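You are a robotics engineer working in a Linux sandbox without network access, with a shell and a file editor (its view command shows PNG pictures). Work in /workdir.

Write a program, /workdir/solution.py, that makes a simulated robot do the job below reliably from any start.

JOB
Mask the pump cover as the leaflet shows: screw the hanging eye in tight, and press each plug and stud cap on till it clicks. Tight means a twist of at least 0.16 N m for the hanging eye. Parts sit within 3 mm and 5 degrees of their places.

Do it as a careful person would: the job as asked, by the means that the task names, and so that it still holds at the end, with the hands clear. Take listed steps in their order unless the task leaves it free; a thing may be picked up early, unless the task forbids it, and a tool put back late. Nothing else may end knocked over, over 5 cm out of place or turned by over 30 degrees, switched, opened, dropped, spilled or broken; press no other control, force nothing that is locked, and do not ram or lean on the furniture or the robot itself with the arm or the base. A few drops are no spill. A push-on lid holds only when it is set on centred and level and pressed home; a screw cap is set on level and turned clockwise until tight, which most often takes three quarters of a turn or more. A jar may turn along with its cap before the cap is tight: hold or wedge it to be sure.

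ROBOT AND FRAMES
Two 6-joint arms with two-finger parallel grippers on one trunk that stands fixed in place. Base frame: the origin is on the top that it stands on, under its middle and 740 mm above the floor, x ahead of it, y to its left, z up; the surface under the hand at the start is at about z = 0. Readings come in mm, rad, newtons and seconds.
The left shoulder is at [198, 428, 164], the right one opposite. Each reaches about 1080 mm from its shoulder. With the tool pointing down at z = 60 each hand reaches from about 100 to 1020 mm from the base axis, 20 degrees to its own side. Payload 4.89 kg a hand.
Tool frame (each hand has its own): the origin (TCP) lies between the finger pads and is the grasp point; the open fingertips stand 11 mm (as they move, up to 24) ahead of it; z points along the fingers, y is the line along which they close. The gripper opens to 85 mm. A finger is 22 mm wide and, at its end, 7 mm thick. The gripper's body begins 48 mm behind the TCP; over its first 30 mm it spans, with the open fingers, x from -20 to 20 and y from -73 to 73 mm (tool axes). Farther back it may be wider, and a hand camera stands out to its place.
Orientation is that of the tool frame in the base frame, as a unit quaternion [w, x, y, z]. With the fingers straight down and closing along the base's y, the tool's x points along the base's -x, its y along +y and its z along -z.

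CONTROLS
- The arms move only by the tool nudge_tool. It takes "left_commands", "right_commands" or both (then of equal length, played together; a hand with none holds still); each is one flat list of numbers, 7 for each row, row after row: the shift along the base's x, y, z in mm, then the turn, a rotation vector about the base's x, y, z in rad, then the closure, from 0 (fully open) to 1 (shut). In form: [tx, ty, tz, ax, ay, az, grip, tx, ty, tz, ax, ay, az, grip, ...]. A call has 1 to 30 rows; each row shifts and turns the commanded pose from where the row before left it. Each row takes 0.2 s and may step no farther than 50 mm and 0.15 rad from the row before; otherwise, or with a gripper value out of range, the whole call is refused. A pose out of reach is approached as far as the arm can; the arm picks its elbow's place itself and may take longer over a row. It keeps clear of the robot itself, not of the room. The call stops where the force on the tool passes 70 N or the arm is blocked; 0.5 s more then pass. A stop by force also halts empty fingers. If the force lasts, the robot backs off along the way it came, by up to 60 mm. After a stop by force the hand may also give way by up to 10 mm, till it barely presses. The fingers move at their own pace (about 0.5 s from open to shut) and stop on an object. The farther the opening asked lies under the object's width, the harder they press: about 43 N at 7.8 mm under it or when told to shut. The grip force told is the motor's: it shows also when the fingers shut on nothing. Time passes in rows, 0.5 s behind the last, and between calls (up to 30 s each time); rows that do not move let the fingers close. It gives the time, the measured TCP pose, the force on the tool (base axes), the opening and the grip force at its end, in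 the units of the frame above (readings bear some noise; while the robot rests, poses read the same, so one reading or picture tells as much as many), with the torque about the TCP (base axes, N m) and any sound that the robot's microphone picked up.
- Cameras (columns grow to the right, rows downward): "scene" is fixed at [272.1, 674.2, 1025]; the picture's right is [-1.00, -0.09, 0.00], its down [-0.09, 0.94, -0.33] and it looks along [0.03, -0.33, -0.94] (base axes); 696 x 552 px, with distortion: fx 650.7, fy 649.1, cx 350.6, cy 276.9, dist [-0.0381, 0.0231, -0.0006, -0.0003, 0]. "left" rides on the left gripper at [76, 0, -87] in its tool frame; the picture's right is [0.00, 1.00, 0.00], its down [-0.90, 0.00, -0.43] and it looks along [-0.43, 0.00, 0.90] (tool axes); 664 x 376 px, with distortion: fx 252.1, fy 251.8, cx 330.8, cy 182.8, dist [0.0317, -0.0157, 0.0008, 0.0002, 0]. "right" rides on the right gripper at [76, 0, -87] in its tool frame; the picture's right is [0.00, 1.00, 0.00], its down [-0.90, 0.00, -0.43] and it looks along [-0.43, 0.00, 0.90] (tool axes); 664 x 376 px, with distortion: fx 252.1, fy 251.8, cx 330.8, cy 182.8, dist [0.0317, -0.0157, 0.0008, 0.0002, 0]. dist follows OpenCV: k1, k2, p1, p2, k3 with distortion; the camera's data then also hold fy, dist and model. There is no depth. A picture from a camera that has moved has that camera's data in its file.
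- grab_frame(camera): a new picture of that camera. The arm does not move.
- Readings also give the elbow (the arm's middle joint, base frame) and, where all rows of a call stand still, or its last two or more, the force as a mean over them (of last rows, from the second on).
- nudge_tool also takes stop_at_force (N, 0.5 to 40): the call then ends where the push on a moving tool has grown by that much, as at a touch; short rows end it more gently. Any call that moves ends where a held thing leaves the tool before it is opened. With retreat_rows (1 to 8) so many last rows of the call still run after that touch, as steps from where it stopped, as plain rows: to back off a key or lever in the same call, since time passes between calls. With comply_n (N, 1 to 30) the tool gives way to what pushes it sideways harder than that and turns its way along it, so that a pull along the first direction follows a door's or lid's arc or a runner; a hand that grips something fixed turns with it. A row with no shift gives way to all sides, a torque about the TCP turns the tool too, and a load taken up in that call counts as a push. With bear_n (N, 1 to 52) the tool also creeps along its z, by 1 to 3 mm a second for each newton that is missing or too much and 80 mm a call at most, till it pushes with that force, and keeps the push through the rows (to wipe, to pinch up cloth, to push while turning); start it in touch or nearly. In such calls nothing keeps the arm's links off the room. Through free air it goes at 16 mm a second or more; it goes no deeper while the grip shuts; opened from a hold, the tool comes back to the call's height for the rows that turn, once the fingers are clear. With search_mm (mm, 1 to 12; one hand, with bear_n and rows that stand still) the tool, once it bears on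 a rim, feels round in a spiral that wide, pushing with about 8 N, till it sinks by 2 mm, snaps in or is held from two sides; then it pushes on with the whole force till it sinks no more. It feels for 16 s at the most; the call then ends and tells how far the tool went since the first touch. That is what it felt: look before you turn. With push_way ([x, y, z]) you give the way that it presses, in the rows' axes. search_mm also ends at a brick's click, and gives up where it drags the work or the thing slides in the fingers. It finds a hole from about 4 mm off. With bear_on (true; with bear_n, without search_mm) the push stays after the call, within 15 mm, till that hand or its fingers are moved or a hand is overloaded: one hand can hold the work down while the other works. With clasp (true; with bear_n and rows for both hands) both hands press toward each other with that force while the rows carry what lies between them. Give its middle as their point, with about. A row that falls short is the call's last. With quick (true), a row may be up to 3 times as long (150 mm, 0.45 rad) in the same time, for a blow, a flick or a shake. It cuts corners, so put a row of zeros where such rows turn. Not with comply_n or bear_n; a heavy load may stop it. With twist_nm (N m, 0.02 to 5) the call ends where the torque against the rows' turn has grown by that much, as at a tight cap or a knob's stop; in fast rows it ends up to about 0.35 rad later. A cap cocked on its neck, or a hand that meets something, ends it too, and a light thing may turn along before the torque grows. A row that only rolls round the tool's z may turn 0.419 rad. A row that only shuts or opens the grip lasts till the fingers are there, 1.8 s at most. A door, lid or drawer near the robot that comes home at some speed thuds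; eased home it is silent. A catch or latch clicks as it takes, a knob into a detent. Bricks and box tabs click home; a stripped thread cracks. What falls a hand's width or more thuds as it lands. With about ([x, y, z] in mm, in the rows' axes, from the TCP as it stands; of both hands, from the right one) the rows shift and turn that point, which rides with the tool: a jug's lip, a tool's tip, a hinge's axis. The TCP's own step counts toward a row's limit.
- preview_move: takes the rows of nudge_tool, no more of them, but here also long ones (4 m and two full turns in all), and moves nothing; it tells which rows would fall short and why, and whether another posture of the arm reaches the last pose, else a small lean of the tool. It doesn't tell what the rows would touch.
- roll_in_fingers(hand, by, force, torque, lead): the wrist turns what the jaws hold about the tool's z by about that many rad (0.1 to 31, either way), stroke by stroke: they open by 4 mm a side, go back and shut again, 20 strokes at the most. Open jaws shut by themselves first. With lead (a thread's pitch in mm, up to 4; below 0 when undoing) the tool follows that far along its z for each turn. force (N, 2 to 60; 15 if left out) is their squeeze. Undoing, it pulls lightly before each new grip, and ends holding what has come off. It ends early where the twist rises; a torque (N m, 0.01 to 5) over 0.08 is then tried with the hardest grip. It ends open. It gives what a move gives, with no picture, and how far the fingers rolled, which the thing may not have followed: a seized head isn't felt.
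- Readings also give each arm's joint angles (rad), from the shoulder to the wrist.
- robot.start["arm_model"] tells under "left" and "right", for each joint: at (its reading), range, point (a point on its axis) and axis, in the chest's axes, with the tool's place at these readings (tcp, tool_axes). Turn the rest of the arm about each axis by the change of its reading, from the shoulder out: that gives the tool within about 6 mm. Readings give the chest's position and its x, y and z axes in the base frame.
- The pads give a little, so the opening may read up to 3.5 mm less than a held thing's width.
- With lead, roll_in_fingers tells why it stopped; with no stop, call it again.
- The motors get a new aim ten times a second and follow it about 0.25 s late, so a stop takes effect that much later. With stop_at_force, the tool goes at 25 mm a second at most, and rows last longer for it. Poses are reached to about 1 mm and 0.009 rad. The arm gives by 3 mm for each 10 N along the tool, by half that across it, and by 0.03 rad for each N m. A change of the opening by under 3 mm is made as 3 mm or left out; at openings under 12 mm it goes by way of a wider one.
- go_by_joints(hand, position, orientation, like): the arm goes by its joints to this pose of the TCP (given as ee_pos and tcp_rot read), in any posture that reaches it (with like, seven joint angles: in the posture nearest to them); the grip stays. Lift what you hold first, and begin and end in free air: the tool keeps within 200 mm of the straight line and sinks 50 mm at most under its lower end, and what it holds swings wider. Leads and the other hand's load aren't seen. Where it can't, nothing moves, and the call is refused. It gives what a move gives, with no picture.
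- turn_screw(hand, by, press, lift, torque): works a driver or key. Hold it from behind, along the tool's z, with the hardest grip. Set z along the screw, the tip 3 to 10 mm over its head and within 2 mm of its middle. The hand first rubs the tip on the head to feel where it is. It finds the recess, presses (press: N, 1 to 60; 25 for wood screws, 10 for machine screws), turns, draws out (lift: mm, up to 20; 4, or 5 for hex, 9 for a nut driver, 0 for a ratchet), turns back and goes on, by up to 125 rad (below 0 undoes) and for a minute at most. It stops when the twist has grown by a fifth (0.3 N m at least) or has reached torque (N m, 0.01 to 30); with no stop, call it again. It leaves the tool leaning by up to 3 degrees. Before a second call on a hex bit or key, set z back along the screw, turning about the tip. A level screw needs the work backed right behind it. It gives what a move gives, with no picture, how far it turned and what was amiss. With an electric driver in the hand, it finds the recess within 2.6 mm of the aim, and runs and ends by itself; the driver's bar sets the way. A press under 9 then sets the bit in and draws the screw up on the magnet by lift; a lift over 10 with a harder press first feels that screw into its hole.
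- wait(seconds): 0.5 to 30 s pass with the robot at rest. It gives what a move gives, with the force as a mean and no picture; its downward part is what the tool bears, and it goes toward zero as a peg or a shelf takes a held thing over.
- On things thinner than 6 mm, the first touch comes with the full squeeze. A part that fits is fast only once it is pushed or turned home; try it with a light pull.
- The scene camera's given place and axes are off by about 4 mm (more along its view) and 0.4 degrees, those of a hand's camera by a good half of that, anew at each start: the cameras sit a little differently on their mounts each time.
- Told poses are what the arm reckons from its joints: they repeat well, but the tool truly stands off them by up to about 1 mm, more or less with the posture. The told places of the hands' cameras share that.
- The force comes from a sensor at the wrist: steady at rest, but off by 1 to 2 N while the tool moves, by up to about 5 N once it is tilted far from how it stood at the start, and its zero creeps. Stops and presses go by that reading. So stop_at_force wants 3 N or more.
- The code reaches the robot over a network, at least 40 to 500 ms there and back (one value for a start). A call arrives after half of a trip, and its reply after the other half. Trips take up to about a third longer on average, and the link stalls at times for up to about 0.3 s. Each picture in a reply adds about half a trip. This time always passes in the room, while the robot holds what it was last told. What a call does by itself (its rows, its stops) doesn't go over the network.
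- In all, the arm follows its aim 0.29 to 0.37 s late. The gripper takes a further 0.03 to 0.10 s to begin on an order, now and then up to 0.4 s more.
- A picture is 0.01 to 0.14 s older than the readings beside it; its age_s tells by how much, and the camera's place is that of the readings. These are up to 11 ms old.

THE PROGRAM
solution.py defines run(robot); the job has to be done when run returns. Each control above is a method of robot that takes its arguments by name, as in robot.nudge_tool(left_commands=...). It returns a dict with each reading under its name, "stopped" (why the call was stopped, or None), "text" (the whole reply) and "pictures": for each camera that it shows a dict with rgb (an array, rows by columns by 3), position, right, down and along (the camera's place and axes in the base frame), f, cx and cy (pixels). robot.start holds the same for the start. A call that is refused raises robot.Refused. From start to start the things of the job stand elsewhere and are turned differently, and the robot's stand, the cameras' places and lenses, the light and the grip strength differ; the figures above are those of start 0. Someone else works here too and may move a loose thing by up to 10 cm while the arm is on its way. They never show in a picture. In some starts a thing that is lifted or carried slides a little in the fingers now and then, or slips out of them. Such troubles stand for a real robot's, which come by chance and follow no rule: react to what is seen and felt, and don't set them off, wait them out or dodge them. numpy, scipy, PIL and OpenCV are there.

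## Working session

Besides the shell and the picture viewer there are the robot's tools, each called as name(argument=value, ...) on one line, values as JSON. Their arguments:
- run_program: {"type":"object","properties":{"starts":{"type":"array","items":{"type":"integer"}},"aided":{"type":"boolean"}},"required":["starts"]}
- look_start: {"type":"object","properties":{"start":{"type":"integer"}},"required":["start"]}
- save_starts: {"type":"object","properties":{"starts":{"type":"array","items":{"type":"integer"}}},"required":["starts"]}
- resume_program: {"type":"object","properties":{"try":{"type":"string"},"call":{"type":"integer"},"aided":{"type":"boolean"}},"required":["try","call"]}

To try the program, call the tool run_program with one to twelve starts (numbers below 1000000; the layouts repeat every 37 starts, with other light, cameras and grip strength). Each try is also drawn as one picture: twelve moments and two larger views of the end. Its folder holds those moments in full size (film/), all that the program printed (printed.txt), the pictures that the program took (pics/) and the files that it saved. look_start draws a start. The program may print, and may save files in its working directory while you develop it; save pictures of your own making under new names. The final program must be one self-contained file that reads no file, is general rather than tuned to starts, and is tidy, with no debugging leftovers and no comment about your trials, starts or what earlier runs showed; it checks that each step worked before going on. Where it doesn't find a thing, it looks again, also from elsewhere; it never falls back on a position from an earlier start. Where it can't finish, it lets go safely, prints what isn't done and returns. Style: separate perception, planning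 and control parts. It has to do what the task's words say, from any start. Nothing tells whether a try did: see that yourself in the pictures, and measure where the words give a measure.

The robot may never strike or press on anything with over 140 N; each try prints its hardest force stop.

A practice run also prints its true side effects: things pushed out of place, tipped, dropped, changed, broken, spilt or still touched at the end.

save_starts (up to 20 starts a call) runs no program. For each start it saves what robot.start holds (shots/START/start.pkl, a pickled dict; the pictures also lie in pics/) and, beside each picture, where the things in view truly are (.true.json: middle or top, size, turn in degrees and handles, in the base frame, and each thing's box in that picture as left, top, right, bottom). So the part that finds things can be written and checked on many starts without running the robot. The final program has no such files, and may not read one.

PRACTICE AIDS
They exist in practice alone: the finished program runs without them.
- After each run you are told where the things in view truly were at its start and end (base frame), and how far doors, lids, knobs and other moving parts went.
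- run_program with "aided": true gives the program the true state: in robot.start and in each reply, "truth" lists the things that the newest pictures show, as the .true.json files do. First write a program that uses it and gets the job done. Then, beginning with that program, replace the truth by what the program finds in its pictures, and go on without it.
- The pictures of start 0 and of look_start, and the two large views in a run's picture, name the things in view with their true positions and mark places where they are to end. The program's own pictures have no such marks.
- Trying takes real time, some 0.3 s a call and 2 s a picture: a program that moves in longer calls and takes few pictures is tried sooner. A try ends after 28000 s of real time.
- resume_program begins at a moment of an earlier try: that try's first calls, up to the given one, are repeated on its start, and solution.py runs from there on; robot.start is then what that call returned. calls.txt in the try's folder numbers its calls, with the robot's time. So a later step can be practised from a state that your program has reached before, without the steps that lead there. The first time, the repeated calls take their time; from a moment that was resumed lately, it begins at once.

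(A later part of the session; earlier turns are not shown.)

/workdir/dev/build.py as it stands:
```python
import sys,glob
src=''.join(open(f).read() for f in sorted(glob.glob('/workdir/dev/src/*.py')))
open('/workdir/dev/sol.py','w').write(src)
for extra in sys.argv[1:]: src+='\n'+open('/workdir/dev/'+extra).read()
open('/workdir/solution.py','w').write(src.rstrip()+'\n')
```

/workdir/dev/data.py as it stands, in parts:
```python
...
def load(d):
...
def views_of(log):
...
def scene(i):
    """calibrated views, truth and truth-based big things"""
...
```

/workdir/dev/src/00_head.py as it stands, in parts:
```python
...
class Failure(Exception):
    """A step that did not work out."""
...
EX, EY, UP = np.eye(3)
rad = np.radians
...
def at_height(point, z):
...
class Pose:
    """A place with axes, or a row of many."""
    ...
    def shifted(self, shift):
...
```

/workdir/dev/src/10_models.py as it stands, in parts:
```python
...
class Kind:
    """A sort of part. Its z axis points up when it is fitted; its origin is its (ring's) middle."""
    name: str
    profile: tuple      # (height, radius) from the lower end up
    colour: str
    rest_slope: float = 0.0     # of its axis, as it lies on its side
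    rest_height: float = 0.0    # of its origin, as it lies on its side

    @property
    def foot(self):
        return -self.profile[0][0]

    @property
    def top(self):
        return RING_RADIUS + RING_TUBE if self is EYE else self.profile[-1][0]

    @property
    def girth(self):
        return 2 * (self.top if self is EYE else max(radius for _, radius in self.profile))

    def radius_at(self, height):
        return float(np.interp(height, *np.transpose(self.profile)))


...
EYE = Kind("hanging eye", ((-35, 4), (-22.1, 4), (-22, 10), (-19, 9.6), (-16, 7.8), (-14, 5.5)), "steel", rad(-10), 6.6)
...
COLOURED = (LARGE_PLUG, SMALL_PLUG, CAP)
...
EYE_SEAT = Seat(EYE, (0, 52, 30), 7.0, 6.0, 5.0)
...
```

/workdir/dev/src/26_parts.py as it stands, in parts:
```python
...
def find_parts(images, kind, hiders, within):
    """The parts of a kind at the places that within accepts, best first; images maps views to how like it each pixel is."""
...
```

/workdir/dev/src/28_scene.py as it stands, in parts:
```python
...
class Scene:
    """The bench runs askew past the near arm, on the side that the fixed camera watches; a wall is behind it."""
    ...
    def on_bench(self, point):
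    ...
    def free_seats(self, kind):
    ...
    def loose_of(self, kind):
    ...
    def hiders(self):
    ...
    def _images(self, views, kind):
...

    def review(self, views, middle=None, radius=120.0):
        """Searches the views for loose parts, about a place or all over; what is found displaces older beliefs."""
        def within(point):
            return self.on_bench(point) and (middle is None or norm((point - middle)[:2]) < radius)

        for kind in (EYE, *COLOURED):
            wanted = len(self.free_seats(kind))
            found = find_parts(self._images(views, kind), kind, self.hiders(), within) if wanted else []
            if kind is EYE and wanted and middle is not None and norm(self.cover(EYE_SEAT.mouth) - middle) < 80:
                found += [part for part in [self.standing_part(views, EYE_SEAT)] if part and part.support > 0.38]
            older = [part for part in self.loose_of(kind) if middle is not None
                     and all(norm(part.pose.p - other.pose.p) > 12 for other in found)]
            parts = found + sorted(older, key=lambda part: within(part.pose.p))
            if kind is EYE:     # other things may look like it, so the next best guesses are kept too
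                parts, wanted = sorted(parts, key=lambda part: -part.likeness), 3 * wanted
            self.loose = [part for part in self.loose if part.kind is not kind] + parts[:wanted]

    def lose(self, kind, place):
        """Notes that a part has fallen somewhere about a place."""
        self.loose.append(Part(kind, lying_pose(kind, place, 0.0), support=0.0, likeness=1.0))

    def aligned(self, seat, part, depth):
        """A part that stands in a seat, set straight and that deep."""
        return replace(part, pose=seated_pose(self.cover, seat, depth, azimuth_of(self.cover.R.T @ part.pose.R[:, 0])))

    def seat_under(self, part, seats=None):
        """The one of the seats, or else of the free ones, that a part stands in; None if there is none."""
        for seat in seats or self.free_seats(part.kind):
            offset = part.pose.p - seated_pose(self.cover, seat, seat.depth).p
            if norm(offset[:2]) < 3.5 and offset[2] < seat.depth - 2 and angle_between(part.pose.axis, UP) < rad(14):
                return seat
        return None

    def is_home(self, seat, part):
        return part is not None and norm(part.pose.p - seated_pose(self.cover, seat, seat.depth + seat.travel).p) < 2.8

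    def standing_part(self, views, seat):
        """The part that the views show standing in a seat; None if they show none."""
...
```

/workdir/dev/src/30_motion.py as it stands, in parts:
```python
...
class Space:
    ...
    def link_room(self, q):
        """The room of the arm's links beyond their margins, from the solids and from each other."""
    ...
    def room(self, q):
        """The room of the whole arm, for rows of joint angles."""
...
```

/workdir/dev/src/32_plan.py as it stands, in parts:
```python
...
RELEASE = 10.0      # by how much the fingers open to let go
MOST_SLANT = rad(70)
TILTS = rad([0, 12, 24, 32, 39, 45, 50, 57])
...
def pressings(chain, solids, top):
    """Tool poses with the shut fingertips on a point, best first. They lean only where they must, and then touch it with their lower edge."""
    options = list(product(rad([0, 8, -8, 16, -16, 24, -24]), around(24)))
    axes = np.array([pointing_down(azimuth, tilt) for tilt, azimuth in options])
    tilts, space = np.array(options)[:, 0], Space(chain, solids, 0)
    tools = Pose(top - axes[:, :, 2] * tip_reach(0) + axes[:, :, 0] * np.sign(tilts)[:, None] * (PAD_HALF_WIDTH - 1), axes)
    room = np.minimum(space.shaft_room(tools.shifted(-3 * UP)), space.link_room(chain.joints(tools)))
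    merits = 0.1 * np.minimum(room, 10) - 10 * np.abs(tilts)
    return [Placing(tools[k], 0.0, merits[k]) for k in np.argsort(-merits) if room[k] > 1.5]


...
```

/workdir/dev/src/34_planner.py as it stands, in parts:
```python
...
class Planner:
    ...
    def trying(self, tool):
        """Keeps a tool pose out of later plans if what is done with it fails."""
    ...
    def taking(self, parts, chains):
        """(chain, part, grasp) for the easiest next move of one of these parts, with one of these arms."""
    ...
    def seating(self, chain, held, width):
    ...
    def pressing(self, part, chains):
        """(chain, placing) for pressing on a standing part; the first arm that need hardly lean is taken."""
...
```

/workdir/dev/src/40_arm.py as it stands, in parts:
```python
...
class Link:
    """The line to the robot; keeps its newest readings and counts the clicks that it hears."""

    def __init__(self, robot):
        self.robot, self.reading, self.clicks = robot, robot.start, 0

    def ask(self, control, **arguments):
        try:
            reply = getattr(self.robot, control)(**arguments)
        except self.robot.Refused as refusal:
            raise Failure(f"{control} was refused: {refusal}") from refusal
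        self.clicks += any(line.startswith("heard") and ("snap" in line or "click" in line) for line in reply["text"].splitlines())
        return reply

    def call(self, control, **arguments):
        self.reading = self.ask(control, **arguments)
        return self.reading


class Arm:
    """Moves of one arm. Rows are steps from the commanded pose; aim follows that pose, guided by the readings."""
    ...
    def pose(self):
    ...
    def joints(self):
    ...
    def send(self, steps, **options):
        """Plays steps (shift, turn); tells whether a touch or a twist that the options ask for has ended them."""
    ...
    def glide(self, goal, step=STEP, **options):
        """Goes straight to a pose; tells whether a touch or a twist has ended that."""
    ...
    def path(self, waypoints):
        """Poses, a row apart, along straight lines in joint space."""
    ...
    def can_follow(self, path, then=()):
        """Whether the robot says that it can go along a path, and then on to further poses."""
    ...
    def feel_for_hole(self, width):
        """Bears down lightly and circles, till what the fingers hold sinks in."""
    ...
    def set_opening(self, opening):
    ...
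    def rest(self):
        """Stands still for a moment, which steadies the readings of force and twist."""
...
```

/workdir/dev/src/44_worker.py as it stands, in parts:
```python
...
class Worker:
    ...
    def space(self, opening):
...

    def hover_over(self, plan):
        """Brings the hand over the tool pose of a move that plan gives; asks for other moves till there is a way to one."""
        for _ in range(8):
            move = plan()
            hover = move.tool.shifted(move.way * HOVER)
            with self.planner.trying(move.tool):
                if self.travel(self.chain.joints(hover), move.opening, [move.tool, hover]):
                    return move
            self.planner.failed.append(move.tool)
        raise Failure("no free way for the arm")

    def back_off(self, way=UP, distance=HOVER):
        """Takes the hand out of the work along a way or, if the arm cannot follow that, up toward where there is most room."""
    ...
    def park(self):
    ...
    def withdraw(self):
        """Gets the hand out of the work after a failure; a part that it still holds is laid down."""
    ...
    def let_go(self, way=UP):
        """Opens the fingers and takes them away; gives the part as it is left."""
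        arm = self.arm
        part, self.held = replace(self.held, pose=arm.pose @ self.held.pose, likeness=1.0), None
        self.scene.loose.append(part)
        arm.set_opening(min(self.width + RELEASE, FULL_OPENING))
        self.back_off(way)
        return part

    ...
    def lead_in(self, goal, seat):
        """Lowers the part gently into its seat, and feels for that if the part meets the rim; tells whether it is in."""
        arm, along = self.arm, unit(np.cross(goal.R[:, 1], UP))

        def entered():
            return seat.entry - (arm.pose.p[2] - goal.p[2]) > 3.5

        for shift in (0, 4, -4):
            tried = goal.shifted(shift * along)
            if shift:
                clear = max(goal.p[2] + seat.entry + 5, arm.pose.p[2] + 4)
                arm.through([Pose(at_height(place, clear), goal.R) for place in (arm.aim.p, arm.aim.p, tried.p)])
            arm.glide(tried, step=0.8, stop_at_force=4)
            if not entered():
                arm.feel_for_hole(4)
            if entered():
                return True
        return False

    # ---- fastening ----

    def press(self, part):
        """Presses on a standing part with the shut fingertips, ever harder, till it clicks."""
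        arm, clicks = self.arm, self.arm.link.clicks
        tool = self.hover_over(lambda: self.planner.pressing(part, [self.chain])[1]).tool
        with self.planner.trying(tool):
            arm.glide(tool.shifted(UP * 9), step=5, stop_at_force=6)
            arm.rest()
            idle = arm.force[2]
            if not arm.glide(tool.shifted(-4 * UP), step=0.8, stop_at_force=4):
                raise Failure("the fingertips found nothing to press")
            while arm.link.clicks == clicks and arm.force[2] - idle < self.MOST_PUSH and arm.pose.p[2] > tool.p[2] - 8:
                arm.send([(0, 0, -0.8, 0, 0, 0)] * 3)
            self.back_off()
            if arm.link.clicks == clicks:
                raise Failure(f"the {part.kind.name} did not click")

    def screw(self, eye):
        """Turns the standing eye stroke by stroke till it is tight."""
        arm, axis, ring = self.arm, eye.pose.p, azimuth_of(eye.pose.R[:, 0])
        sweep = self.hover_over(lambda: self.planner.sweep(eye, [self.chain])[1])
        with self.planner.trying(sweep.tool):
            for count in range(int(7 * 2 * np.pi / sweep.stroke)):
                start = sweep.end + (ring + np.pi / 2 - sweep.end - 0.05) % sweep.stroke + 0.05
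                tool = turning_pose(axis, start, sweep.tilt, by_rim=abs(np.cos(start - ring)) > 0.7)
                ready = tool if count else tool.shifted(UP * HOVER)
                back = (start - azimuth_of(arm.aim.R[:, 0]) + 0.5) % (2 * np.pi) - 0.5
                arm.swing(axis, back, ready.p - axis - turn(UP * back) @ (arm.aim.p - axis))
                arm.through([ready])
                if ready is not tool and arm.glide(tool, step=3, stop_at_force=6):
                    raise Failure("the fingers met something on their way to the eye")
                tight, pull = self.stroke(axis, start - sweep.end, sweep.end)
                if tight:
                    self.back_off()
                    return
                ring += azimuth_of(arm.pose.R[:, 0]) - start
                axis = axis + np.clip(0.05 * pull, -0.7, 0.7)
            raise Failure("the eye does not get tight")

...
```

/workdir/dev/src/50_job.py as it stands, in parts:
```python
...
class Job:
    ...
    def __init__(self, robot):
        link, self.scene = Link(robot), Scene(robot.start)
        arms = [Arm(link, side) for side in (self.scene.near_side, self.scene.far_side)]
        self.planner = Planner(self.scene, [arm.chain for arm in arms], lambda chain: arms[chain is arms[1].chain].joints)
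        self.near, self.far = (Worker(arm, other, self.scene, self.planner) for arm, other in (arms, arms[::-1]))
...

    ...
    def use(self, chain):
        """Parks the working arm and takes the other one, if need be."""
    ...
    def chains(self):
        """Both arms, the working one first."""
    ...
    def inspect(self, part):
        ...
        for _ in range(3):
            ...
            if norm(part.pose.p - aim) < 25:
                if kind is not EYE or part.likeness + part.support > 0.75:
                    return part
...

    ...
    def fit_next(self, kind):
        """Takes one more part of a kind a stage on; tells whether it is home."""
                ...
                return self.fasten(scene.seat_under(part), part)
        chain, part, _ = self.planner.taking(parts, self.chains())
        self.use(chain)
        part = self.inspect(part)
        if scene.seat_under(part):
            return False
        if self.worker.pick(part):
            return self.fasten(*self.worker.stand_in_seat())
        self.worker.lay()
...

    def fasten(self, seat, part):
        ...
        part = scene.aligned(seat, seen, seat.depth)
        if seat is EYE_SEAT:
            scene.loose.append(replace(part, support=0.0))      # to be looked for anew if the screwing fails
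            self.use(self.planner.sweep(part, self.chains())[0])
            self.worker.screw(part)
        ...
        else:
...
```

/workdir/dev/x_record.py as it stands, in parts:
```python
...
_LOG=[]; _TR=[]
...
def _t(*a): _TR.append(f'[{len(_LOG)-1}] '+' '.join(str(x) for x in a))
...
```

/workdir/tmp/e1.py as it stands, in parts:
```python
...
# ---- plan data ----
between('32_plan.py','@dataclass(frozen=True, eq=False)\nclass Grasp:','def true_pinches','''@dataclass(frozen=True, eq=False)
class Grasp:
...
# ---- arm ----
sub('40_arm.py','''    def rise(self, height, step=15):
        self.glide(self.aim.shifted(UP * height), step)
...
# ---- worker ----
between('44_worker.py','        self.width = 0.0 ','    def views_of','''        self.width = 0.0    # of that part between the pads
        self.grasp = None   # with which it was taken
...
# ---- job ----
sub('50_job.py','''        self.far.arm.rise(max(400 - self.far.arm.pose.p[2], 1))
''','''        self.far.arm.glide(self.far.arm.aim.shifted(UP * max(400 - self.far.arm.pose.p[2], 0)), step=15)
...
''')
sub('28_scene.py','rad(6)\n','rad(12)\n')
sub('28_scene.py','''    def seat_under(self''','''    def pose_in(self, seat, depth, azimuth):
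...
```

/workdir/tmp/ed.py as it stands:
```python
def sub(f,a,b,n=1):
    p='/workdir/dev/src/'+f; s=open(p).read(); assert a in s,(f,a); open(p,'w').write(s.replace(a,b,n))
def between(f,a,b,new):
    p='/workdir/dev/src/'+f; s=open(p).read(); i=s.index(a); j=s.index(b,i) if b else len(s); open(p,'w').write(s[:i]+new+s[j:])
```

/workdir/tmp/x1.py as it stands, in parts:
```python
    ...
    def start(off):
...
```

View /workdir/runs/027_start19/film.png

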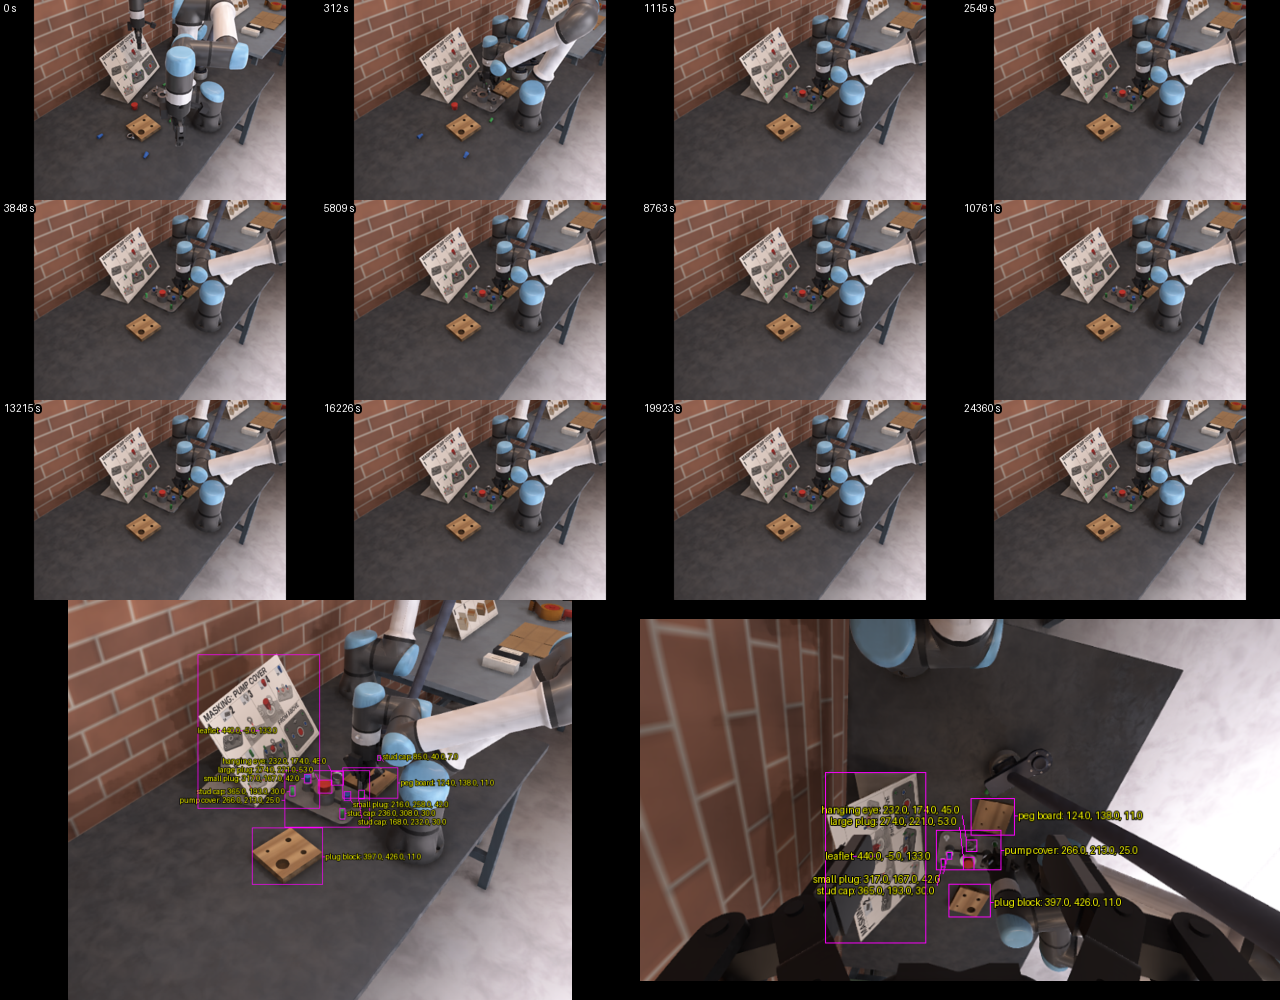

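```bash
cd /workdir && export OMP_NUM_THREADS=1; cat > tmp/a15.py <<'E'
import sys,collections,re; sys.path.insert(0,'/workdir/dev')
import pickle,glob,numpy as np
H=collections.Counter(); F=collections.defaultdict(list)
for d in sorted(glob.glob('/workdir/runs/02[67]_start*')):
    try: log=pickle.load(open(d+'/log.pkl','rb'))
    except FileNotFoundError: continue
    k=0
    for i,(n,a,r) in enumerate(log):
        for l in r['text'].splitlines():
            if l.startswith('heard'):
                H[l]+=1
                if 'snap' in l:
                    side=[x.split('_')[0] for x in a if 'commands' in x][0]; F[d[-11:]].append(f"{log[i-1][2][side+'_ft_force'][2]:.0f}-{r[side+'_ft_force'][2]:.0f}"+('*' if len(a)>1 else ''))
print(H)
for d in F: print(d,*F[d])
log=pickle.load(open('/workdir/runs/027_start23/log.pkl','rb')); print(log[58][2]['text'][:900])
E
python3 tmp/a15.py; grep -h -A4 "seat0" runs/02[67]_start*/trace.txt | grep -E "lead_in|feel"
cp solution.py tmp/solution_027.py
cat > solution.py <<'E'
def run(robot):
    def show(r, full=False):
        print(r["left_ee_pos"], r["left_ft_force"], r["stopped"], [l for l in r["text"].splitlines() if not l.startswith(("left_", "right_", "chest", "time"))] )
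    print(robot.start["left_ee_pos"], robot.start["left_tcp_rot"], robot.start["left_joint angles"], robot.start["left_ft_force"])
    show(robot.nudge_tool(left_commands=[0, 0, -13 / 17, 0, 0, 0, 1] * 17, stop_at_force=4))
    for k in range(14):
        r = robot.nudge_tool(left_commands=[0, 0, -0.8, 0, 0, 0, 1] * 3)
        show(r)
        if r["left_ft_force"][2] > 52: break
    print(robot.preview_move(left_commands=[0, 0, -10, 0, 0, 0, 1] * 2)["text"])
    show(robot.nudge_tool(left_commands=[0, 0, 0, 0, 0, 0, 1] * 10, bear_n=45, push_way=[0, 0, -1]))
    show(robot.nudge_tool(left_commands=[0, 0, 10, 0, 0, 0, 1] * 6))
E
```

```text
[174] feel_for_hole [ 337.1 -185.2   60.7] stopped in row 1 (right hand): it sank and bears again, or is held fro 
[174] lead_in True off[-1.2  0.5 -1.4] F[-0.7 -0.2  0.5] 
[57] feel_for_hole [247.1 285.1  62.4] stopped in row 1 (left hand): it sank and bears again, or is held from 
[57] lead_in True off[ 0.2 -2.2 -1.7] F[ 1.7 -0.9  0.7] 
[57] feel_for_hole [303.4 215.8  63.1] stopped in row 1 (left hand): it sank and bears again, or is held from 
[57] lead_in True off[-0.9 -0.1 -1.3] F[ 3.4 -3.6  2.5] 
[56] lead_in True off[ 0.5  0.3 -0.2] F[ 4.1 -0.8 -0.5] 
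[79] feel_for_hole [339.3 248.3  65.1] None 
[79] lead_in True off[0.2 1.8 1.1] F[-1.  -5.3  0.7] 
[56] lead_in True off[-0. -0. -0.] F[ 1.1 -0.1  0.9] 
[78] feel_for_hole [255.1 278.8  62.5] stopped in row 1 (left hand): it sank and bears again, or is held from 
[78] lead_in True off[ 0.3 -0.  -1.4] F[-1.9  1.9 -1.4] 
[78] feel_for_hole [ 320.1 -246.9   63. ] stopped in row 1 (right hand): it sank and bears again, or is held fro 
[78] lead_in True off[ 0.  -0.6 -1.2] F[-2.6 -1.  -0.2] 
[56] lead_in True off[ 0.3 -0.5  0.2] F[ 2.7  0.8 -0.8] 
[56] lead_in True off[-0.4  0.2  2.3] F[ 0.1 -1.  -0.3] 
[57] feel_for_hole [299.  309.1  59.1] stopped in row 1 (left hand): it sank and bears again, or is held from 
[57] lead_in True off[-0.3  0.  -1.9] F[1.6 1.1 0.4] 
[58] feel_for_hole [318.1 175.8  79.1] stopped in row 1 (left hand): it sank and bears again, or is held from 
[58] lead_in True off[-0.5  1.5 -2.8] F[ 0.5 -0.4  0.7] 
[58] feel_for_hole [303.7 216.3  63. ] stopped in row 1 (left hand): it sank and bears again, or is held from 
[58] lead_in True off[-1.1  0.4 -1.3] F[ 3.8 -3.5  3. ] 
[58] feel_for_hole [ 195.1 -337.6   62.4] stopped in row 1 (right hand): it sank and bears again, or is held fro 
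[58] lead_in True off[-0.6 -2.5  0. ] F[ 3.3 -1.2 -0.2] 
[58] feel_for_hole [337.2 255.8  60.4] stopped in row 1 (left hand): it sank and bears again, or is held from 
[58] lead_in True off[-1.1  0.1 -0.1] F[-0.3  0.8 -0.4] 
[58] feel_for_hole [374.4 204.7  60.9] None 
[58] lead_in True off[ 0.7 -0.7 -1.2] F[-4.3  2.8  1.4] 
[57] lead_in True off[-0.6  0.3 -0.3] F[-2.4  1.   2.1] 
[58] feel_for_hole [354.1 218.9  64.8] None 
[58] lead_in True off[ 1.  -6.5  1.8] F[-1.4 -5.9  3.5] 
[80] lead_in True off[-0.2 -0.4 -0.6] F[-2.6 -1.  -3.7] 
[58] feel_for_hole [ 343.4 -143.5   60.5] stopped in row 1 (right hand): it sank and bears again, or is held fro 
[58] lead_in True off[ 0.6 -0.  -0.4] F[1.4 2.7 1.8] 
[57] lead_in True off[-0.1  0.1 -0.3] F[ 2.3 -1.5  1.3] 
[81] feel_for_hole [250.3 198.   61.8] stopped in row 1 (left hand): it sank and bears again, or is held from 
[81] lead_in True off[-1.6  1.4 -2.4] F[ 1.7  0.6 -1.8] Traceback (most recent call last):
  File "/workdir/tmp/a15.py", line 13, in <module>
    side=[x.split('_')[0] for x in a if 'commands' in x][0]; F[d[-11:]].append(f"{log[i-1][2][side+'_ft_force'][2]:.0f}-{r[side+'_ft_force'][2]:.0f}"+('*' if len(a)>1 else ''))
                                                                                  ~~~~~~~~~~~^^^^^^^^^^^^^^^^^^
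KeyError: 'right_ft_force'
```

resume_program(try="027_start19", call=460, aided=true)

```text
start 19: the program ran to its end; ended at 739 s after 18 calls; force stops 0; side effects: none; picture: runs/028_start19/film.png
truly, at the start (base frame, mm): pump cover middle [264.0, 214.0, 25.0], turned 138.0 degrees; large plug middle [435.0, 268.0, 17.0], turned 115.0 degrees; small plug middle [400.0, 601.0, 7.0], turned -15.0 degrees; small plug middle [616.0, 455.0, 7.0], turned 156.0 degrees; stud cap middle [240.0, 76.0, 7.0], turned 35.0 degrees; stud cap middle [249.0, 390.0, 7.0], turned 56.0 degrees; hanging eye middle [462.0, 478.0, 8.0], turned 36.0 degrees; leaflet middle [440.0, -5.0, 133.0], turned -122.0 degrees
truly, at the end (base frame, mm): pump cover middle [264.0, 213.0, 25.0], turned 138.0 degrees; large plug middle [272.0, 222.0, 53.0], turned 118.0 degrees; small plug middle [214.0, 259.0, 42.0], turned -121.0 degrees; small plug middle [314.0, 168.0, 42.0], turned 180.0 degrees; stud cap middle [235.0, 309.0, 30.0], turned -1.0 degrees; stud cap middle [166.0, 234.0, 31.0], turned -72.0 degrees; stud cap middle [362.0, 193.0, 30.0], turned 95.0 degrees; hanging eye middle [229.0, 175.0, 45.0], turned 174.0 degrees; peg board middle [124.0, 138.0, 11.0], turned -135.0 degrees; plug block middle [397.0, 426.0, 11.0], turned -144.0 degrees; leaflet middle [440.0, -5.0, 133.0], turned -122.0 degrees
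as much as was asked; the commanded pose now lies on the row's line, as far along as the tool got ["left joints allow a turn about the tool's z of: [0.524, -1.745]", "stopped in row 14 (left hand): the force on the tool changed by as much as was asked; the commanded pose now lies on the row's line, as far along as the tool got"]
[165.8, 232.8, 68.4] [-1.0, 1.9, 5.8] None ["left joints allow a turn about the tool's z of: [0.524, -1.745]"]
[166.0, 232.7, 68.3] [-4.0, 3.9, 15.2] None ["left joints allow a turn about the tool's z of: [0.524, -1.745]"]
[166.1, 233.0, 68.1] [-5.3, 4.5, 20.9] None ["left joints allow a turn about the tool's z of: [0.524, -1.745]"]
[166.3, 232.9, 68.0] [-5.1, 4.3, 20.7] None ["left joints allow a turn about the tool's z of: [0.524, -1.745]"]
[166.3, 232.9, 68.0] [-4.9, 4.1, 20.8] None ["left joints allow a turn about the tool's z of: [0.524, -1.745]"]
[166.3, 232.9, 68.0] [-4.7, 4.2, 20.6] None ["left joints allow a turn about the tool's z of: [0.524, -1.745]"]
[166.3, 232.9, 68.0] [-4.6, 4.2, 20.5] None ["left joints allow a turn about the tool's z of: [0.524, -1.745]"]
[166.3, 232.9, 68.0] [-4.8, 4.3, 20.5] None ["left joints allow a turn about the tool's z of: [0.524, -1.745]"]
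[166.3, 232.9, 68.0] [-4.6, 4.4, 20.7] None ["left joints allow a turn about the tool's z of: [0.524, -1.745]"]
[166.3, 232.9, 68.0] [-4.7, 4.1, 20.8] None ["left joints allow a turn about the tool's z of: [0.524, -1.745]"]
[166.3, 232.9, 68.0] [-4.7, 4.1, 20.8] None ["left joints allow a turn about the tool's z of: [0.524, -1.745]"]
[166.3, 232.9, 68.0] [-4.7, 4.1, 20.8] None ["left joints allow a turn about the tool's z of: [0.524, -1.745]"]
[166.3, 232.9, 68.0] [-4.7, 4.2, 20.6] None ["left joints allow a turn about the tool's z of: [0.524, -1.745]"]
[166.3, 232.8, 68.0] [-4.8, 4.0, 20.7] None ["left joints allow a turn about the tool's z of: [0.524, -1.745]"]
left hand would fall short: row 1, 2 (row 1: the arm would meet the robot's body; short by 10.0 mm and 0.0 rad; no clear posture reaches the last pose from here; it does with the tool turned by [0.0, 0.262, 0.0] rad about the base axes)
[166.3, 232.8, 68.0] [-4.7, 4.2, 20.9] None ["left hand out of reach, approached as far as the arm can: row 1 (row 1: the arm would meet the robot's body; short by 0.0 mm and 0.0 rad)", "left joints allow a turn about the tool's z of: [0.524, -1.745]"]
[164.8, 232.8, 121.0] [0.5, 0.8, -0.1] None ["left joints allow a turn about the tool's z of: [4.189, -1.745]"]
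```

```bash
cd /workdir && export OMP_NUM_THREADS=1; cp tmp/solution_027.py solution.py; sed -i "s/{log\[i-1\]\[2\]\[side+'_ft_force'\]\[2\]:.0f}/{log[i-1][2].get(side+'_ft_force',[0,0,-1])[2]:.0f}/" tmp/a15.py; python3 tmp/a15.py
```

```text
Counter({'heard: snap': 136})
026_start10 5-11 20-23 20-24 20-25 11-18 20-24 20-26
026_start11 20-23 14-19 26-29 14-18 21-24 15-19 22-26
026_start13 26-33 22-26 21-26 20-24 12-18
026_start14 26-33 21-25 57--0 25-28 21-26 22-25 11-13
026_start15 27-33 14-18 21-25 6-13 20-25 13-20 11-18
026_start16 14-19 13-18 15-20 15-16 21-25 21-25 22-25
/026_start3 6-12 14-18 15-18 12-18 12-19 13-18 20-25
/026_start6 26-33 26-34 15-19 20-25 1-7 20-25 13-19
/026_start7 13-18 20-24 15-20 0-1* 6-14 21-25 1-4
/026_start8 12-19 14-18 26-30 20-24 12-19 12-16 21-25
/026_start9 19-25 19-23 25-34 14-18 14-19 19-26 15-18
027_start12 12-20 12-19 16-19 11-19 0-4 0-5 17-19
027_start13 26-31 20-25 20-26 15-0
027_start14 25-31 -1--1 20-24 21-26 21-26 25-28 12-14
027_start18 5-12 19-22 27-33 0-5 14-17 14-19 21-26
027_start20 20-24
027_start21 26-32 11-17 6-14 19-25 13-20 21-25 18-21
027_start24 20-24 21-24 17-21 11-19 23-26 14-18 12-18
027_start26 20-24 26-31 20-26 25-31 21-24 19-23 13-20
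027_start27 26-34 13-19 20-23 25-31 21-36 21-25 19-23
027_start28 21-24 19-24 14-17 14-18 20-20 11-17 19-24
time: 99.9
left_ee_pos: [354.1, 218.9, 64.8]
left_tcp_rot: [-0.49, -0.257, 0.819, -0.155]
left_ft_force: [-1.4, -5.9, 3.5]
left_mean force: [-1.9, -4.25, 3.7]
left_moment: [0.22, 0.01, -0.23]
left_gripper_width: 35.1
left_grip_force: 37.7
left_joint angles: [-0.119, 0.358, 0.0, 2.075, 1.408, 1.143, 0.246]
left_elbow: [209.0, 430.9, 561.9]
right_ee_pos: [32.1, -216.4, 637.1]
right_tcp_rot: [0.0, -0.48, 0.877, 0.0]
right_ft_force: [0.3, 0.6, -0.3]
right_mean force: [0.53, 0.41, -0.19]
right_moment: [-0.09, 0.06, -0.01]
right_gripper_width: 85.3
right_grip_force: 0.0
right_joint angles: [0.997, -0.4, 0.0, 1.0, 0.6, 1.571, -0.003]
right_elbow: [-36.0, -555.0, 554.9]
left joints allow a turn about the tool's z of: [3.316, -2.793]
the left tool went since the first touch: [0.5, -6.8, -4.2]
chest position: [-0.0, 0.1, 164.1]
chest axes: [[1.0, 0.0, 0.0], [0.0, 1.0, 0.0], [0.0, 0.0, 1.0]]
```

```bash
cd /workdir && export OMP_NUM_THREADS=1; grep -n -E "pressing|press |!!|no way" runs/027_start14/trace.txt | cut -c1-150 | uniq -f1; python3 - <<'E'
import pickle
log=pickle.load(open('/workdir/runs/027_start14/log.pkl','rb'))
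print([i for i,(n,a,r) in enumerate(log) if 'heard' in r['text']])
E
python3 tmp/a3.py 026_14 599 613 right
```

```text
51:[423] pressing right [ 227.8 -313.1   95.7] m-0.4 lean8 
53:[435] press None 
64:[465] pressing right [ 176.6 -267.2   83.5] m-0.4 lean-8 
66:[481] press None 
84:[535] pressing right [ 262.5 -368.8   82.3] m0.5 lean0 
86:[546] press None 
98:[577] pressing right [ 314.3 -352.2   69.2] m0.7 lean0 
100:[588] press None 
111:[618] pressing right [ 209.4 -216.2   69.2] m0.7 lean0 
113:[629] press None 
125:[660] pressing left [ 229.9 -419.5   70.4] m-0.7 lean-8 
126:[665] no way left [ 134.  -224.4   87.6]
129:[674] pressing left [ 231.5 -420.1   70.4] m-0.7 lean8 
130:[688] press None 
151:[760] pressing left [ 126.9 -280.4   69.2] m0.7 lean0 
152:[760] no way right [-232.5 -318.6  668.3]
153:[760] !! fit_next no free way to park the arm
156:[770] pressing left [ 126.9 -280.4   69.2] m0.7 lean0 
157:[770] no way right [-232.5 -318.6  668.3]
158:[770] !! fit_next no free way to park the arm
161:[780] pressing left [ 126.9 -280.4   69.2] m0.7 lean0 
162:[785] no way left [ 132.2 -226.7   87.6]
165:[794] pressing left [ 126.9 -280.4   69.2] m0.7 lean0 
166:[799] no way left [ 126.9 -280.4  114.2]
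167:[799] pressing left [ 126.9 -280.4   69.2] m0.7 lean0 
168:[804] no way left [ 126.9 -280.4  114.2]
169:[804] pressing left [ 126.9 -280.4   69.2] m0.7 lean0 
170:[809] no way left [ 126.9 -280.4  114.2]
171:[809] pressing left [ 126.9 -280.4   69.2] m0.7 lean0 
172:[819] press None 
[433, 481, 544, 586, 627, 686, 817]
599 t887.5 nudge 15 [-107.2  -34.5   49.5] rot109  [ 176.3 -266.6  128.6] F [ 0.8 -0.6 -0.4] w 0.0 
600 t889.9 nudge 8 [  0.1   0.  -36. ] rot0 {'stop_at_force': 6} [ 176.8 -266.5   92.5] F [ 0.6 -0.4  0.5] w 0.0 
601 t891.1 wait 1 [0 0 0] rot0 {'seconds': 0.5} [ 176.8 -266.5   92.6] F [ 0.7 -0.8  0.4] w 0.0 
602 t894.7 nudge 17 [  0.   0. -13.] rot0 {'stop_at_force': 4} [ 177.  -266.4   83.1] F [ 0.2 -0.9  1.4] w 0.0 stopped in row 15 (right hand): the force on the t
603 t896.1 nudge 3 [ 0.   0.  -2.4] rot0  [ 176.9 -266.1   82.9] F [-0.4 -1.   6.5] w 0.0 
604 t897.6 nudge 3 [ 0.   0.  -2.4] rot0  [ 177.  -266.2   82.7] F [-0.6 -0.5 15. ] w 0.0 
605 t899.0 nudge 3 [ 0.   0.  -2.4] rot0  [ 177.3 -265.8   81.4] F [-0.7 -0.1 17.9] w 0.0 
606 t900.5 nudge 3 [ 0.   0.  -2.4] rot0  [ 178.  -265.7   81.3] F [-1.8 -0.2 24. ] w 0.0 
607 t901.9 nudge 3 [ 0.   0.  -2.4] rot0  [ 177.8 -265.5   81.2] F [-1.9 -0.7 29.9] w 0.0 
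608 t903.3 nudge 3 [ 0.   0.  -2.4] rot0  [ 177.9 -265.3   81.2] F [-3.3 -1.8 35.9] w 0.0 
609 t904.8 nudge 3 [ 0.   0.  -2.4] rot0  [ 178.2 -265.1   80.8] F [-5.9 -3.9 45.2] w 0.0 
610 t906.2 nudge 3 [ 0.   0.  -2.4] rot0  [ 178.3 -265.    80.8] F [-7.5 -4.8 51.3] w 0.0 
611 t907.6 nudge 3 [ 0.   0.  -2.4] rot0  [ 178.4 -265.    80.7] F [-9.  -5.2 56.6] w 0.0 
612 t909.3 nudge 4 [ 0.  0. 45.] rot0  [ 176.  -266.7  106.2] F [ 0.5 -0.6 -0.5] w 0.0  heard: snap
```

```bash
cd /workdir && export OMP_NUM_THREADS=1 && cat > tmp/e5.py <<'E'
import sys; sys.path.insert(0,'/workdir/tmp')
from ed import *
sub('40_arm.py','keeps its newest readings and counts the clicks that it hears','keeps its newest readings, and notes when a click is heard')
sub('40_arm.py','self.robot, self.reading, self.clicks = robot, robot.start, 0','self.robot, self.reading, self.clicked = robot, robot.start, False')
sub('40_arm.py','self.clicks += any','self.clicked |= any')
sub('32_plan.py','''MOST_SLANT = rad(70)''','''GIVE = 15.0         # by how much the arm gives under a hard push
MOST_SLANT = rad(70)''')
sub('32_plan.py','''space.link_room(chain.joints(tools)))
    merits = 0.1 *''','''space.link_room(chain.joints(tools.shifted(-GIVE * UP))))
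    merits = 0.1 *''')
sub('44_worker.py','''    def hover_over(self, plan):
        """Brings the hand over the tool pose of a move that plan gives; asks for other moves till there is a way to one."""''','''    def hover_over(self, plan, beyond=0.0):
        """Brings the hand over the tool pose of a move that plan gives, if it can go on to there and that far beyond; else plans anew."""''')
sub('44_worker.py','[move.tool, hover]','[move.tool.shifted(-beyond * move.way), hover]')
between('44_worker.py','    def press(','    def screw(','''    def press(self, part):
        """Presses on a standing part with the shut fingertips, ever harder and giving way sideways, till it clicks."""
        arm = self.arm
        tool = self.hover_over(lambda: self.planner.pressing(part, [self.chain])[1], GIVE).tool
        with self.planner.trying(tool):
            arm.glide(tool.shifted(UP * 9), step=5, stop_at_force=6)
            arm.rest()
            idle = arm.force
            if not arm.glide(tool.shifted(-4 * UP), step=0.8, stop_at_force=4):
                raise Failure("the fingertips found nothing to press")
            for _ in range(10):
                push = arm.force - idle
                if arm.link.clicked or push[2] > self.MOST_PUSH or arm.pose.p[2] < tool.p[2] - 8:
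                    break
                arm.send([(*np.clip(0.04 * push[:2], -0.2, 0.2), -0.8, 0, 0, 0)] * 3)
            self.back_off()
            if not arm.link.clicked:
                raise Failure(f"the {part.kind.name} did not click")

''')
sub('44_worker.py','''                arm.feel_for_hole(4)
''','''                arm.feel_for_hole(4)
                if norm((arm.pose.p - tried.p)[:2]) > 3:    # the part may have swung in the fingers
                    arm.glide(Pose(at_height(tried.p, arm.pose.p[2]), goal.R), step=0.8, stop_at_force=8)
                    arm.glide(Pose(at_height(arm.aim.p, min(goal.p[2], arm.aim.p[2])), goal.R), step=0.8, stop_at_force=4)
''')
sub('50_job.py','''        link, self.scene = Link(robot), Scene(robot.start)
        arms = [Arm(link,''','''        self.link, self.scene = Link(robot), Scene(robot.start)
        arms = [Arm(self.link,''')
sub('50_job.py','''        else:
            scene.loose.append(part)
''','''        elif not self.link.clicked:     # a light fit may have snapped home as it was led in
            scene.loose.append(part)
''')
sub('50_job.py','''seat.depth + seat.travel)
        return True''','''seat.depth + seat.travel)
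        self.link.clicked = False
        return True''')
between('50_job.py','        chain, part, _ = self.planner.taking','        self.use(chain)','''        try:
            chain, part, _ = self.planner.taking(parts, self.chains())
        except Failure:
            scene.doubt(parts)
            self.planner.failed.clear()
            raise
''')
sub('50_job.py','''            scene.loose.append(replace(part, support=0.0))      # to be looked for anew if the screwing fails
''','''            scene.doubt([part])     # in case the screwing fails
''')
sub('50_job.py','''        if seat is EYE_SEAT:
''','''        scene.loose.append(part)
        if seat is EYE_SEAT:
''')
sub('50_job.py','''led in
            scene.loose.append(part)
''','''led in
''')
between('28_scene.py','    def review(','    def lose(','''    def review(self, views, middle=None, radius=120.0):
        """Searches the views for loose parts, about a place or all over."""
        def within(point):
            return self.on_bench(point) and (middle is None or norm((point - middle)[:2]) < radius)

        if middle is None:
            self.loose = []
        for kind in filter(self.free_seats, (EYE, *COLOURED)):
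            found = find_parts(self._images(views, kind), kind, self.hiders(), within)
            if kind is EYE and middle is not None and norm(self.cover(EYE_SEAT.mouth) - middle) < 80:
                found += [part for part in [self.standing_part(views, EYE_SEAT)] if part and part.support > 0.38]
            self._merge(kind, found, within)

    def _merge(self, kind, found, searched):
        """Lets clear finds displace older beliefs; unclear ones only fill gaps."""
        def beside(part, others, gap):
            return any(norm(part.pose.p - other.pose.p) < gap for other in others)

        clear, wanted = [part for part in found if part.clear], len(self.free_seats(kind))
        older = [part for part in self.loose_of(kind) if not beside(part, clear, 12)]
        upheld = [part for part in older if not searched(part.pose.p) or part.clear and beside(part, found, 25)]
        parts = clear + upheld + [part for part in found if not beside(part, clear + upheld, 25)]
        parts += [part for part in older if not beside(part, parts, 12)]
        if kind is EYE:     # other things may look like it, so the next best guesses are kept too
            parts, wanted = sorted(parts, key=lambda part: -part.likeness), 3
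        self.loose = [part for part in self.loose if part.kind is not kind] + parts[:wanted]

    def doubt(self, parts):
        """Notes that these parts have to be looked at again."""
        self.loose = [replace(part, support=0.0) if part in parts else part for part in self.loose]

''')
sub('50_job.py','part.likeness + part.support > 0.75','part.clear')
E
python3 tmp/e5.py; grep -n -A22 "^class Part" dev/src/*.py; sed -n 120,180p dev/src/22_search.py; grep -h "inspect <" runs/02[67]_*/trace.txt | sed 's/.*<\([a-z]*\) .* s\([0-9.]*\) l\([0-9.]*\).*/\1 \2 \3/' | sort -k1,1 -k2,2n | awk '{a[$1]=a[$1]" "$2} END{for(k in a) print k, substr(a[k],1,100)}'
```

```text
dev/src/10_models.py:138:class Part:
dev/src/10_models.py-139-    kind: Kind
dev/src/10_models.py-140-    pose: Pose
dev/src/10_models.py-141-    support: float = 0.0    # how much of its outline the pictures bear out, from 0 to 1
dev/src/10_models.py-142-    likeness: float = 0.0   # how well they show its colour and shape, from 0 to 1
dev/src/10_models.py-143-
dev/src/10_models.py-144-    def solids(self):
dev/src/10_models.py-145-        pose, kind = self.pose, self.kind
dev/src/10_models.py-146-        if kind is EYE:
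dev/src/10_models.py-147-            pieces = [((-RING_TUBE, 0, 0), (RING_TUBE, 0, 0), kind.top), (-22 * UP, -15 * UP, 10), (-35 * UP, -22 * UP, 4)]
dev/src/10_models.py-148-        else:
dev/src/10_models.py-149-            cuts = np.linspace(-kind.foot, kind.top, 2 if kind is CAP else 4)
dev/src/10_models.py-150-            pieces = [(a * UP, b * UP, max(kind.radius_at(a), kind.radius_at(b - 1))) for a, b in zip(cuts, cuts[1:])]
dev/src/10_models.py-151-        return [rod(*piece).moved(pose) for piece in pieces]
dev/src/10_models.py-152-
dev/src/10_models.py-153-
dev/src/10_models.py-154-class Chain:
dev/src/10_models.py-155-    """Kinematics of one arm, with the elbow up and the wrist ahead. The left arm mirrors the right."""
dev/src/10_models.py-156-    UPPER, FORE, OFFSET, WRIST, TOOL = 425.0, 392.0, 134.0, 100.0, 242.1
dev/src/10_models.py-157-
dev/src/10_models.py-158-    def __init__(self, side, start):
dev/src/10_models.py-159-        model = start["arm_model"][side]
dev/src/10_models.py-160-        self.side, self.shoulder = side, np.add(model["point"][0], start["chest position"])


def shades_of(views, name, hidden=()):
    """The views in a shade, with what the arm and the hidden solids cover left out."""
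    return {view: np.where(view.covered_by(view.links + list(hidden), 1) > 0, np.float32(np.nan), view.shade(name)) for view in views}


def blob_places(images, height, least_area):
    """Where the blobs of a colour lie, if they are at this height; least_area is in mm squared."""
    places = []
    for view, image in images.items():
        _, _, stats, middles = cv2.connectedComponentsWithStats((image > 0.5).astype(np.uint8))
        if len(middles) > 1:
            places += [place for place, area in zip(view.on_level(middles[1:], height), stats[1:, 4])
                       if area / view.scale(place) ** 2 > least_area and norm(place - view.camera.p) < 800]
    return places


def thinned(places, apart):
    kept = []
    for place in places:
        if all(norm(place - other) > apart for other in kept):
            kept.append(place)
    return kept


def find_cover(views, places):
    """The cover, if its large bore lies over one of the places: (score, pose)."""
    images, (x, y, z, _) = shades_of(views, "light"), COVER_CIRCLES[0]
    rims = np.concatenate([circle_pairs(0, 0, z, r, gap, 8) for (*_, r), gap in zip(COVER_CIRCLES, (-5, 5))])
    found = []
    for bore in best_matches(images, Pattern("light", rims), places, np.eye(3)[None], 6, 20):
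        axes = yaws(around(72))
        middles = bore.p - axes @ [x, y, 0]
        for best in np.argsort(-match(images, cover_pattern(4), middles, axes))[:2]:
            found.append(climb(images, cover_pattern(3), Pose(middles[best], axes[best]), level_spread(2, 0.03), 3))
    return max(found, key=lambda pair: pair[0])


def find_leaflet(views, places, facing):
    """The leaflet, if its foot is near one of the places and it leans about the given way: (score, pose)."""
    images = shades_of(views, "paper")
    axes = yaws(azimuth_of(facing) - np.pi / 2 + rad(np.arange(-36, 37, 6)))
    rough = best_matches(images, leaflet_pattern(12), places, axes, 4, 25)
    return max((climb(images, leaflet_pattern(4), pose, level_spread(8, 0.04)) for pose in rough), key=lambda pair: pair[0])


def find_holder(views, pattern, places):
    """A wooden holder near one of the places: (score, pose)."""
    images, found = shades_of(views, "light"), [(0.0, None)]
    for place in places:
        for pose in best_matches(images, pattern(7), grid(at_height(place, 0), 18, 6), yaws(around(48)), 2, 15):
            pose = climb(images, pattern(4), pose, level_spread(3, 0.05), 3)[1]
            found.append(climb(images, pattern(2), pose, level_spread(1, 0.015), 4))
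    return max(found, key=lambda pair: pair[0])


red  0.36 0.43 0.75 0.80 0.80 0.81 0.81 0.82 0.83 0.84 0.84 0.84 0.85 0.85 0.86 0.86 0.87 0.87 0.88 0.88
steel  0.32 0.38 0.39 0.42 0.43 0.43 0.44 0.45 0.45 0.46 0.46 0.46 0.47 0.48 0.48 0.49 0.50 0.50 0.50 0.50
green  0.72 0.75 0.76 0.78 0.78 0.78 0.80 0.80 0.80 0.80 0.80 0.81 0.81 0.81 0.81 0.81 0.82 0.82 0.82 0.82
blue  0.70 0.70 0.74 0.75 0.77 0.77 0.77 0.78 0.78 0.78 0.79 0.79 0.79 0.79 0.80 0.81 0.81 0.81 0.82 0.82
```

```bash
cd /workdir && export OMP_NUM_THREADS=1 && grep "inspect <red" runs/02[67]_*/trace.txt | grep -E "s0.[34]"; python3 - <<'E'
import sys; sys.path.insert(0,'/workdir/tmp')
from ed import *
sub('10_models.py','''    def solids(self):
        pose, kind = self.pose, self.kind''','''    @property
    def clear(self):
        """Whether the pictures leave little doubt about it."""
        return self.support + self.likeness > 0.75 if self.kind is EYE else self.support > 0.6

    def solids(self):
        pose, kind = self.pose, self.kind''')
E
cat > dev/x_drop.py <<'E'
_stand=Worker.stand_in_seat; _DROPPED=set()
class _Done(Exception): pass
def _drop(self):
    kind=self.held.kind
    if kind in _DROPPED or kind not in _DROP_KINDS: return _stand(self)
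    _DROPPED.add(kind); arm=self.arm
    placing=self.hover_over(lambda: self.planner.seating(self.chain,self.held,self.width))
    rng=np.random.default_rng(int(abs(self.scene.cover.p[0])*100))
    for _ in range(20):
        goal=arm.aim.shifted(self.scene.cover.R@[rng.choice([-1,1])*rng.uniform(15,55),rng.uniform(-12,0),0]-UP*rng.uniform(0,35))
        if self.space(self.width+RELEASE).room(self.chain.joints(goal)[None])[0]>3 and arm.can_follow([goal]): arm.glide(goal,step=8); break
    arm.set_opening(self.width+RELEASE); arm.rest(); arm.set_opening(0)
    raise Failure('dropped on purpose')
Worker.stand_in_seat=_drop
E
cat > dev/x_dropa.py <<'E'
_DROP_KINDS=(EYE,)
def _run(robot):
    job=Job(robot); job.far.arm.glide(job.far.arm.aim.shifted(UP*140),step=15); job.far.park()
    for _ in range(6):
        try: job.fit_next(EYE)
        except Failure: job.worker.withdraw()
        if _DROPPED: break
    aim=[p for p in job.scene.loose_of(EYE) if not p.support][0].pose.p
    job.worker.views_of(aim); _t('views done')
    T=[t for n,a,r in _LOG[-9:] for t in r.get('truth',[]) if t['name']=='hanging eye']
    if T: job.worker.views_of(np.array(T[-1]['centre'],float))
E
python3 dev/build.py x_record.py x_drop.py x_dropa.py; python3 -c "import solution"
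```

```text
runs/026_start10/trace.txt:[261] inspect <red [151.5  88.6  33.5] az142 el-53 s0.36 l0.55> 
runs/027_start27/trace.txt:[183] inspect <red [-51.7 -94.2  17.3] az0 el90 s0.43 l0.58> 
```

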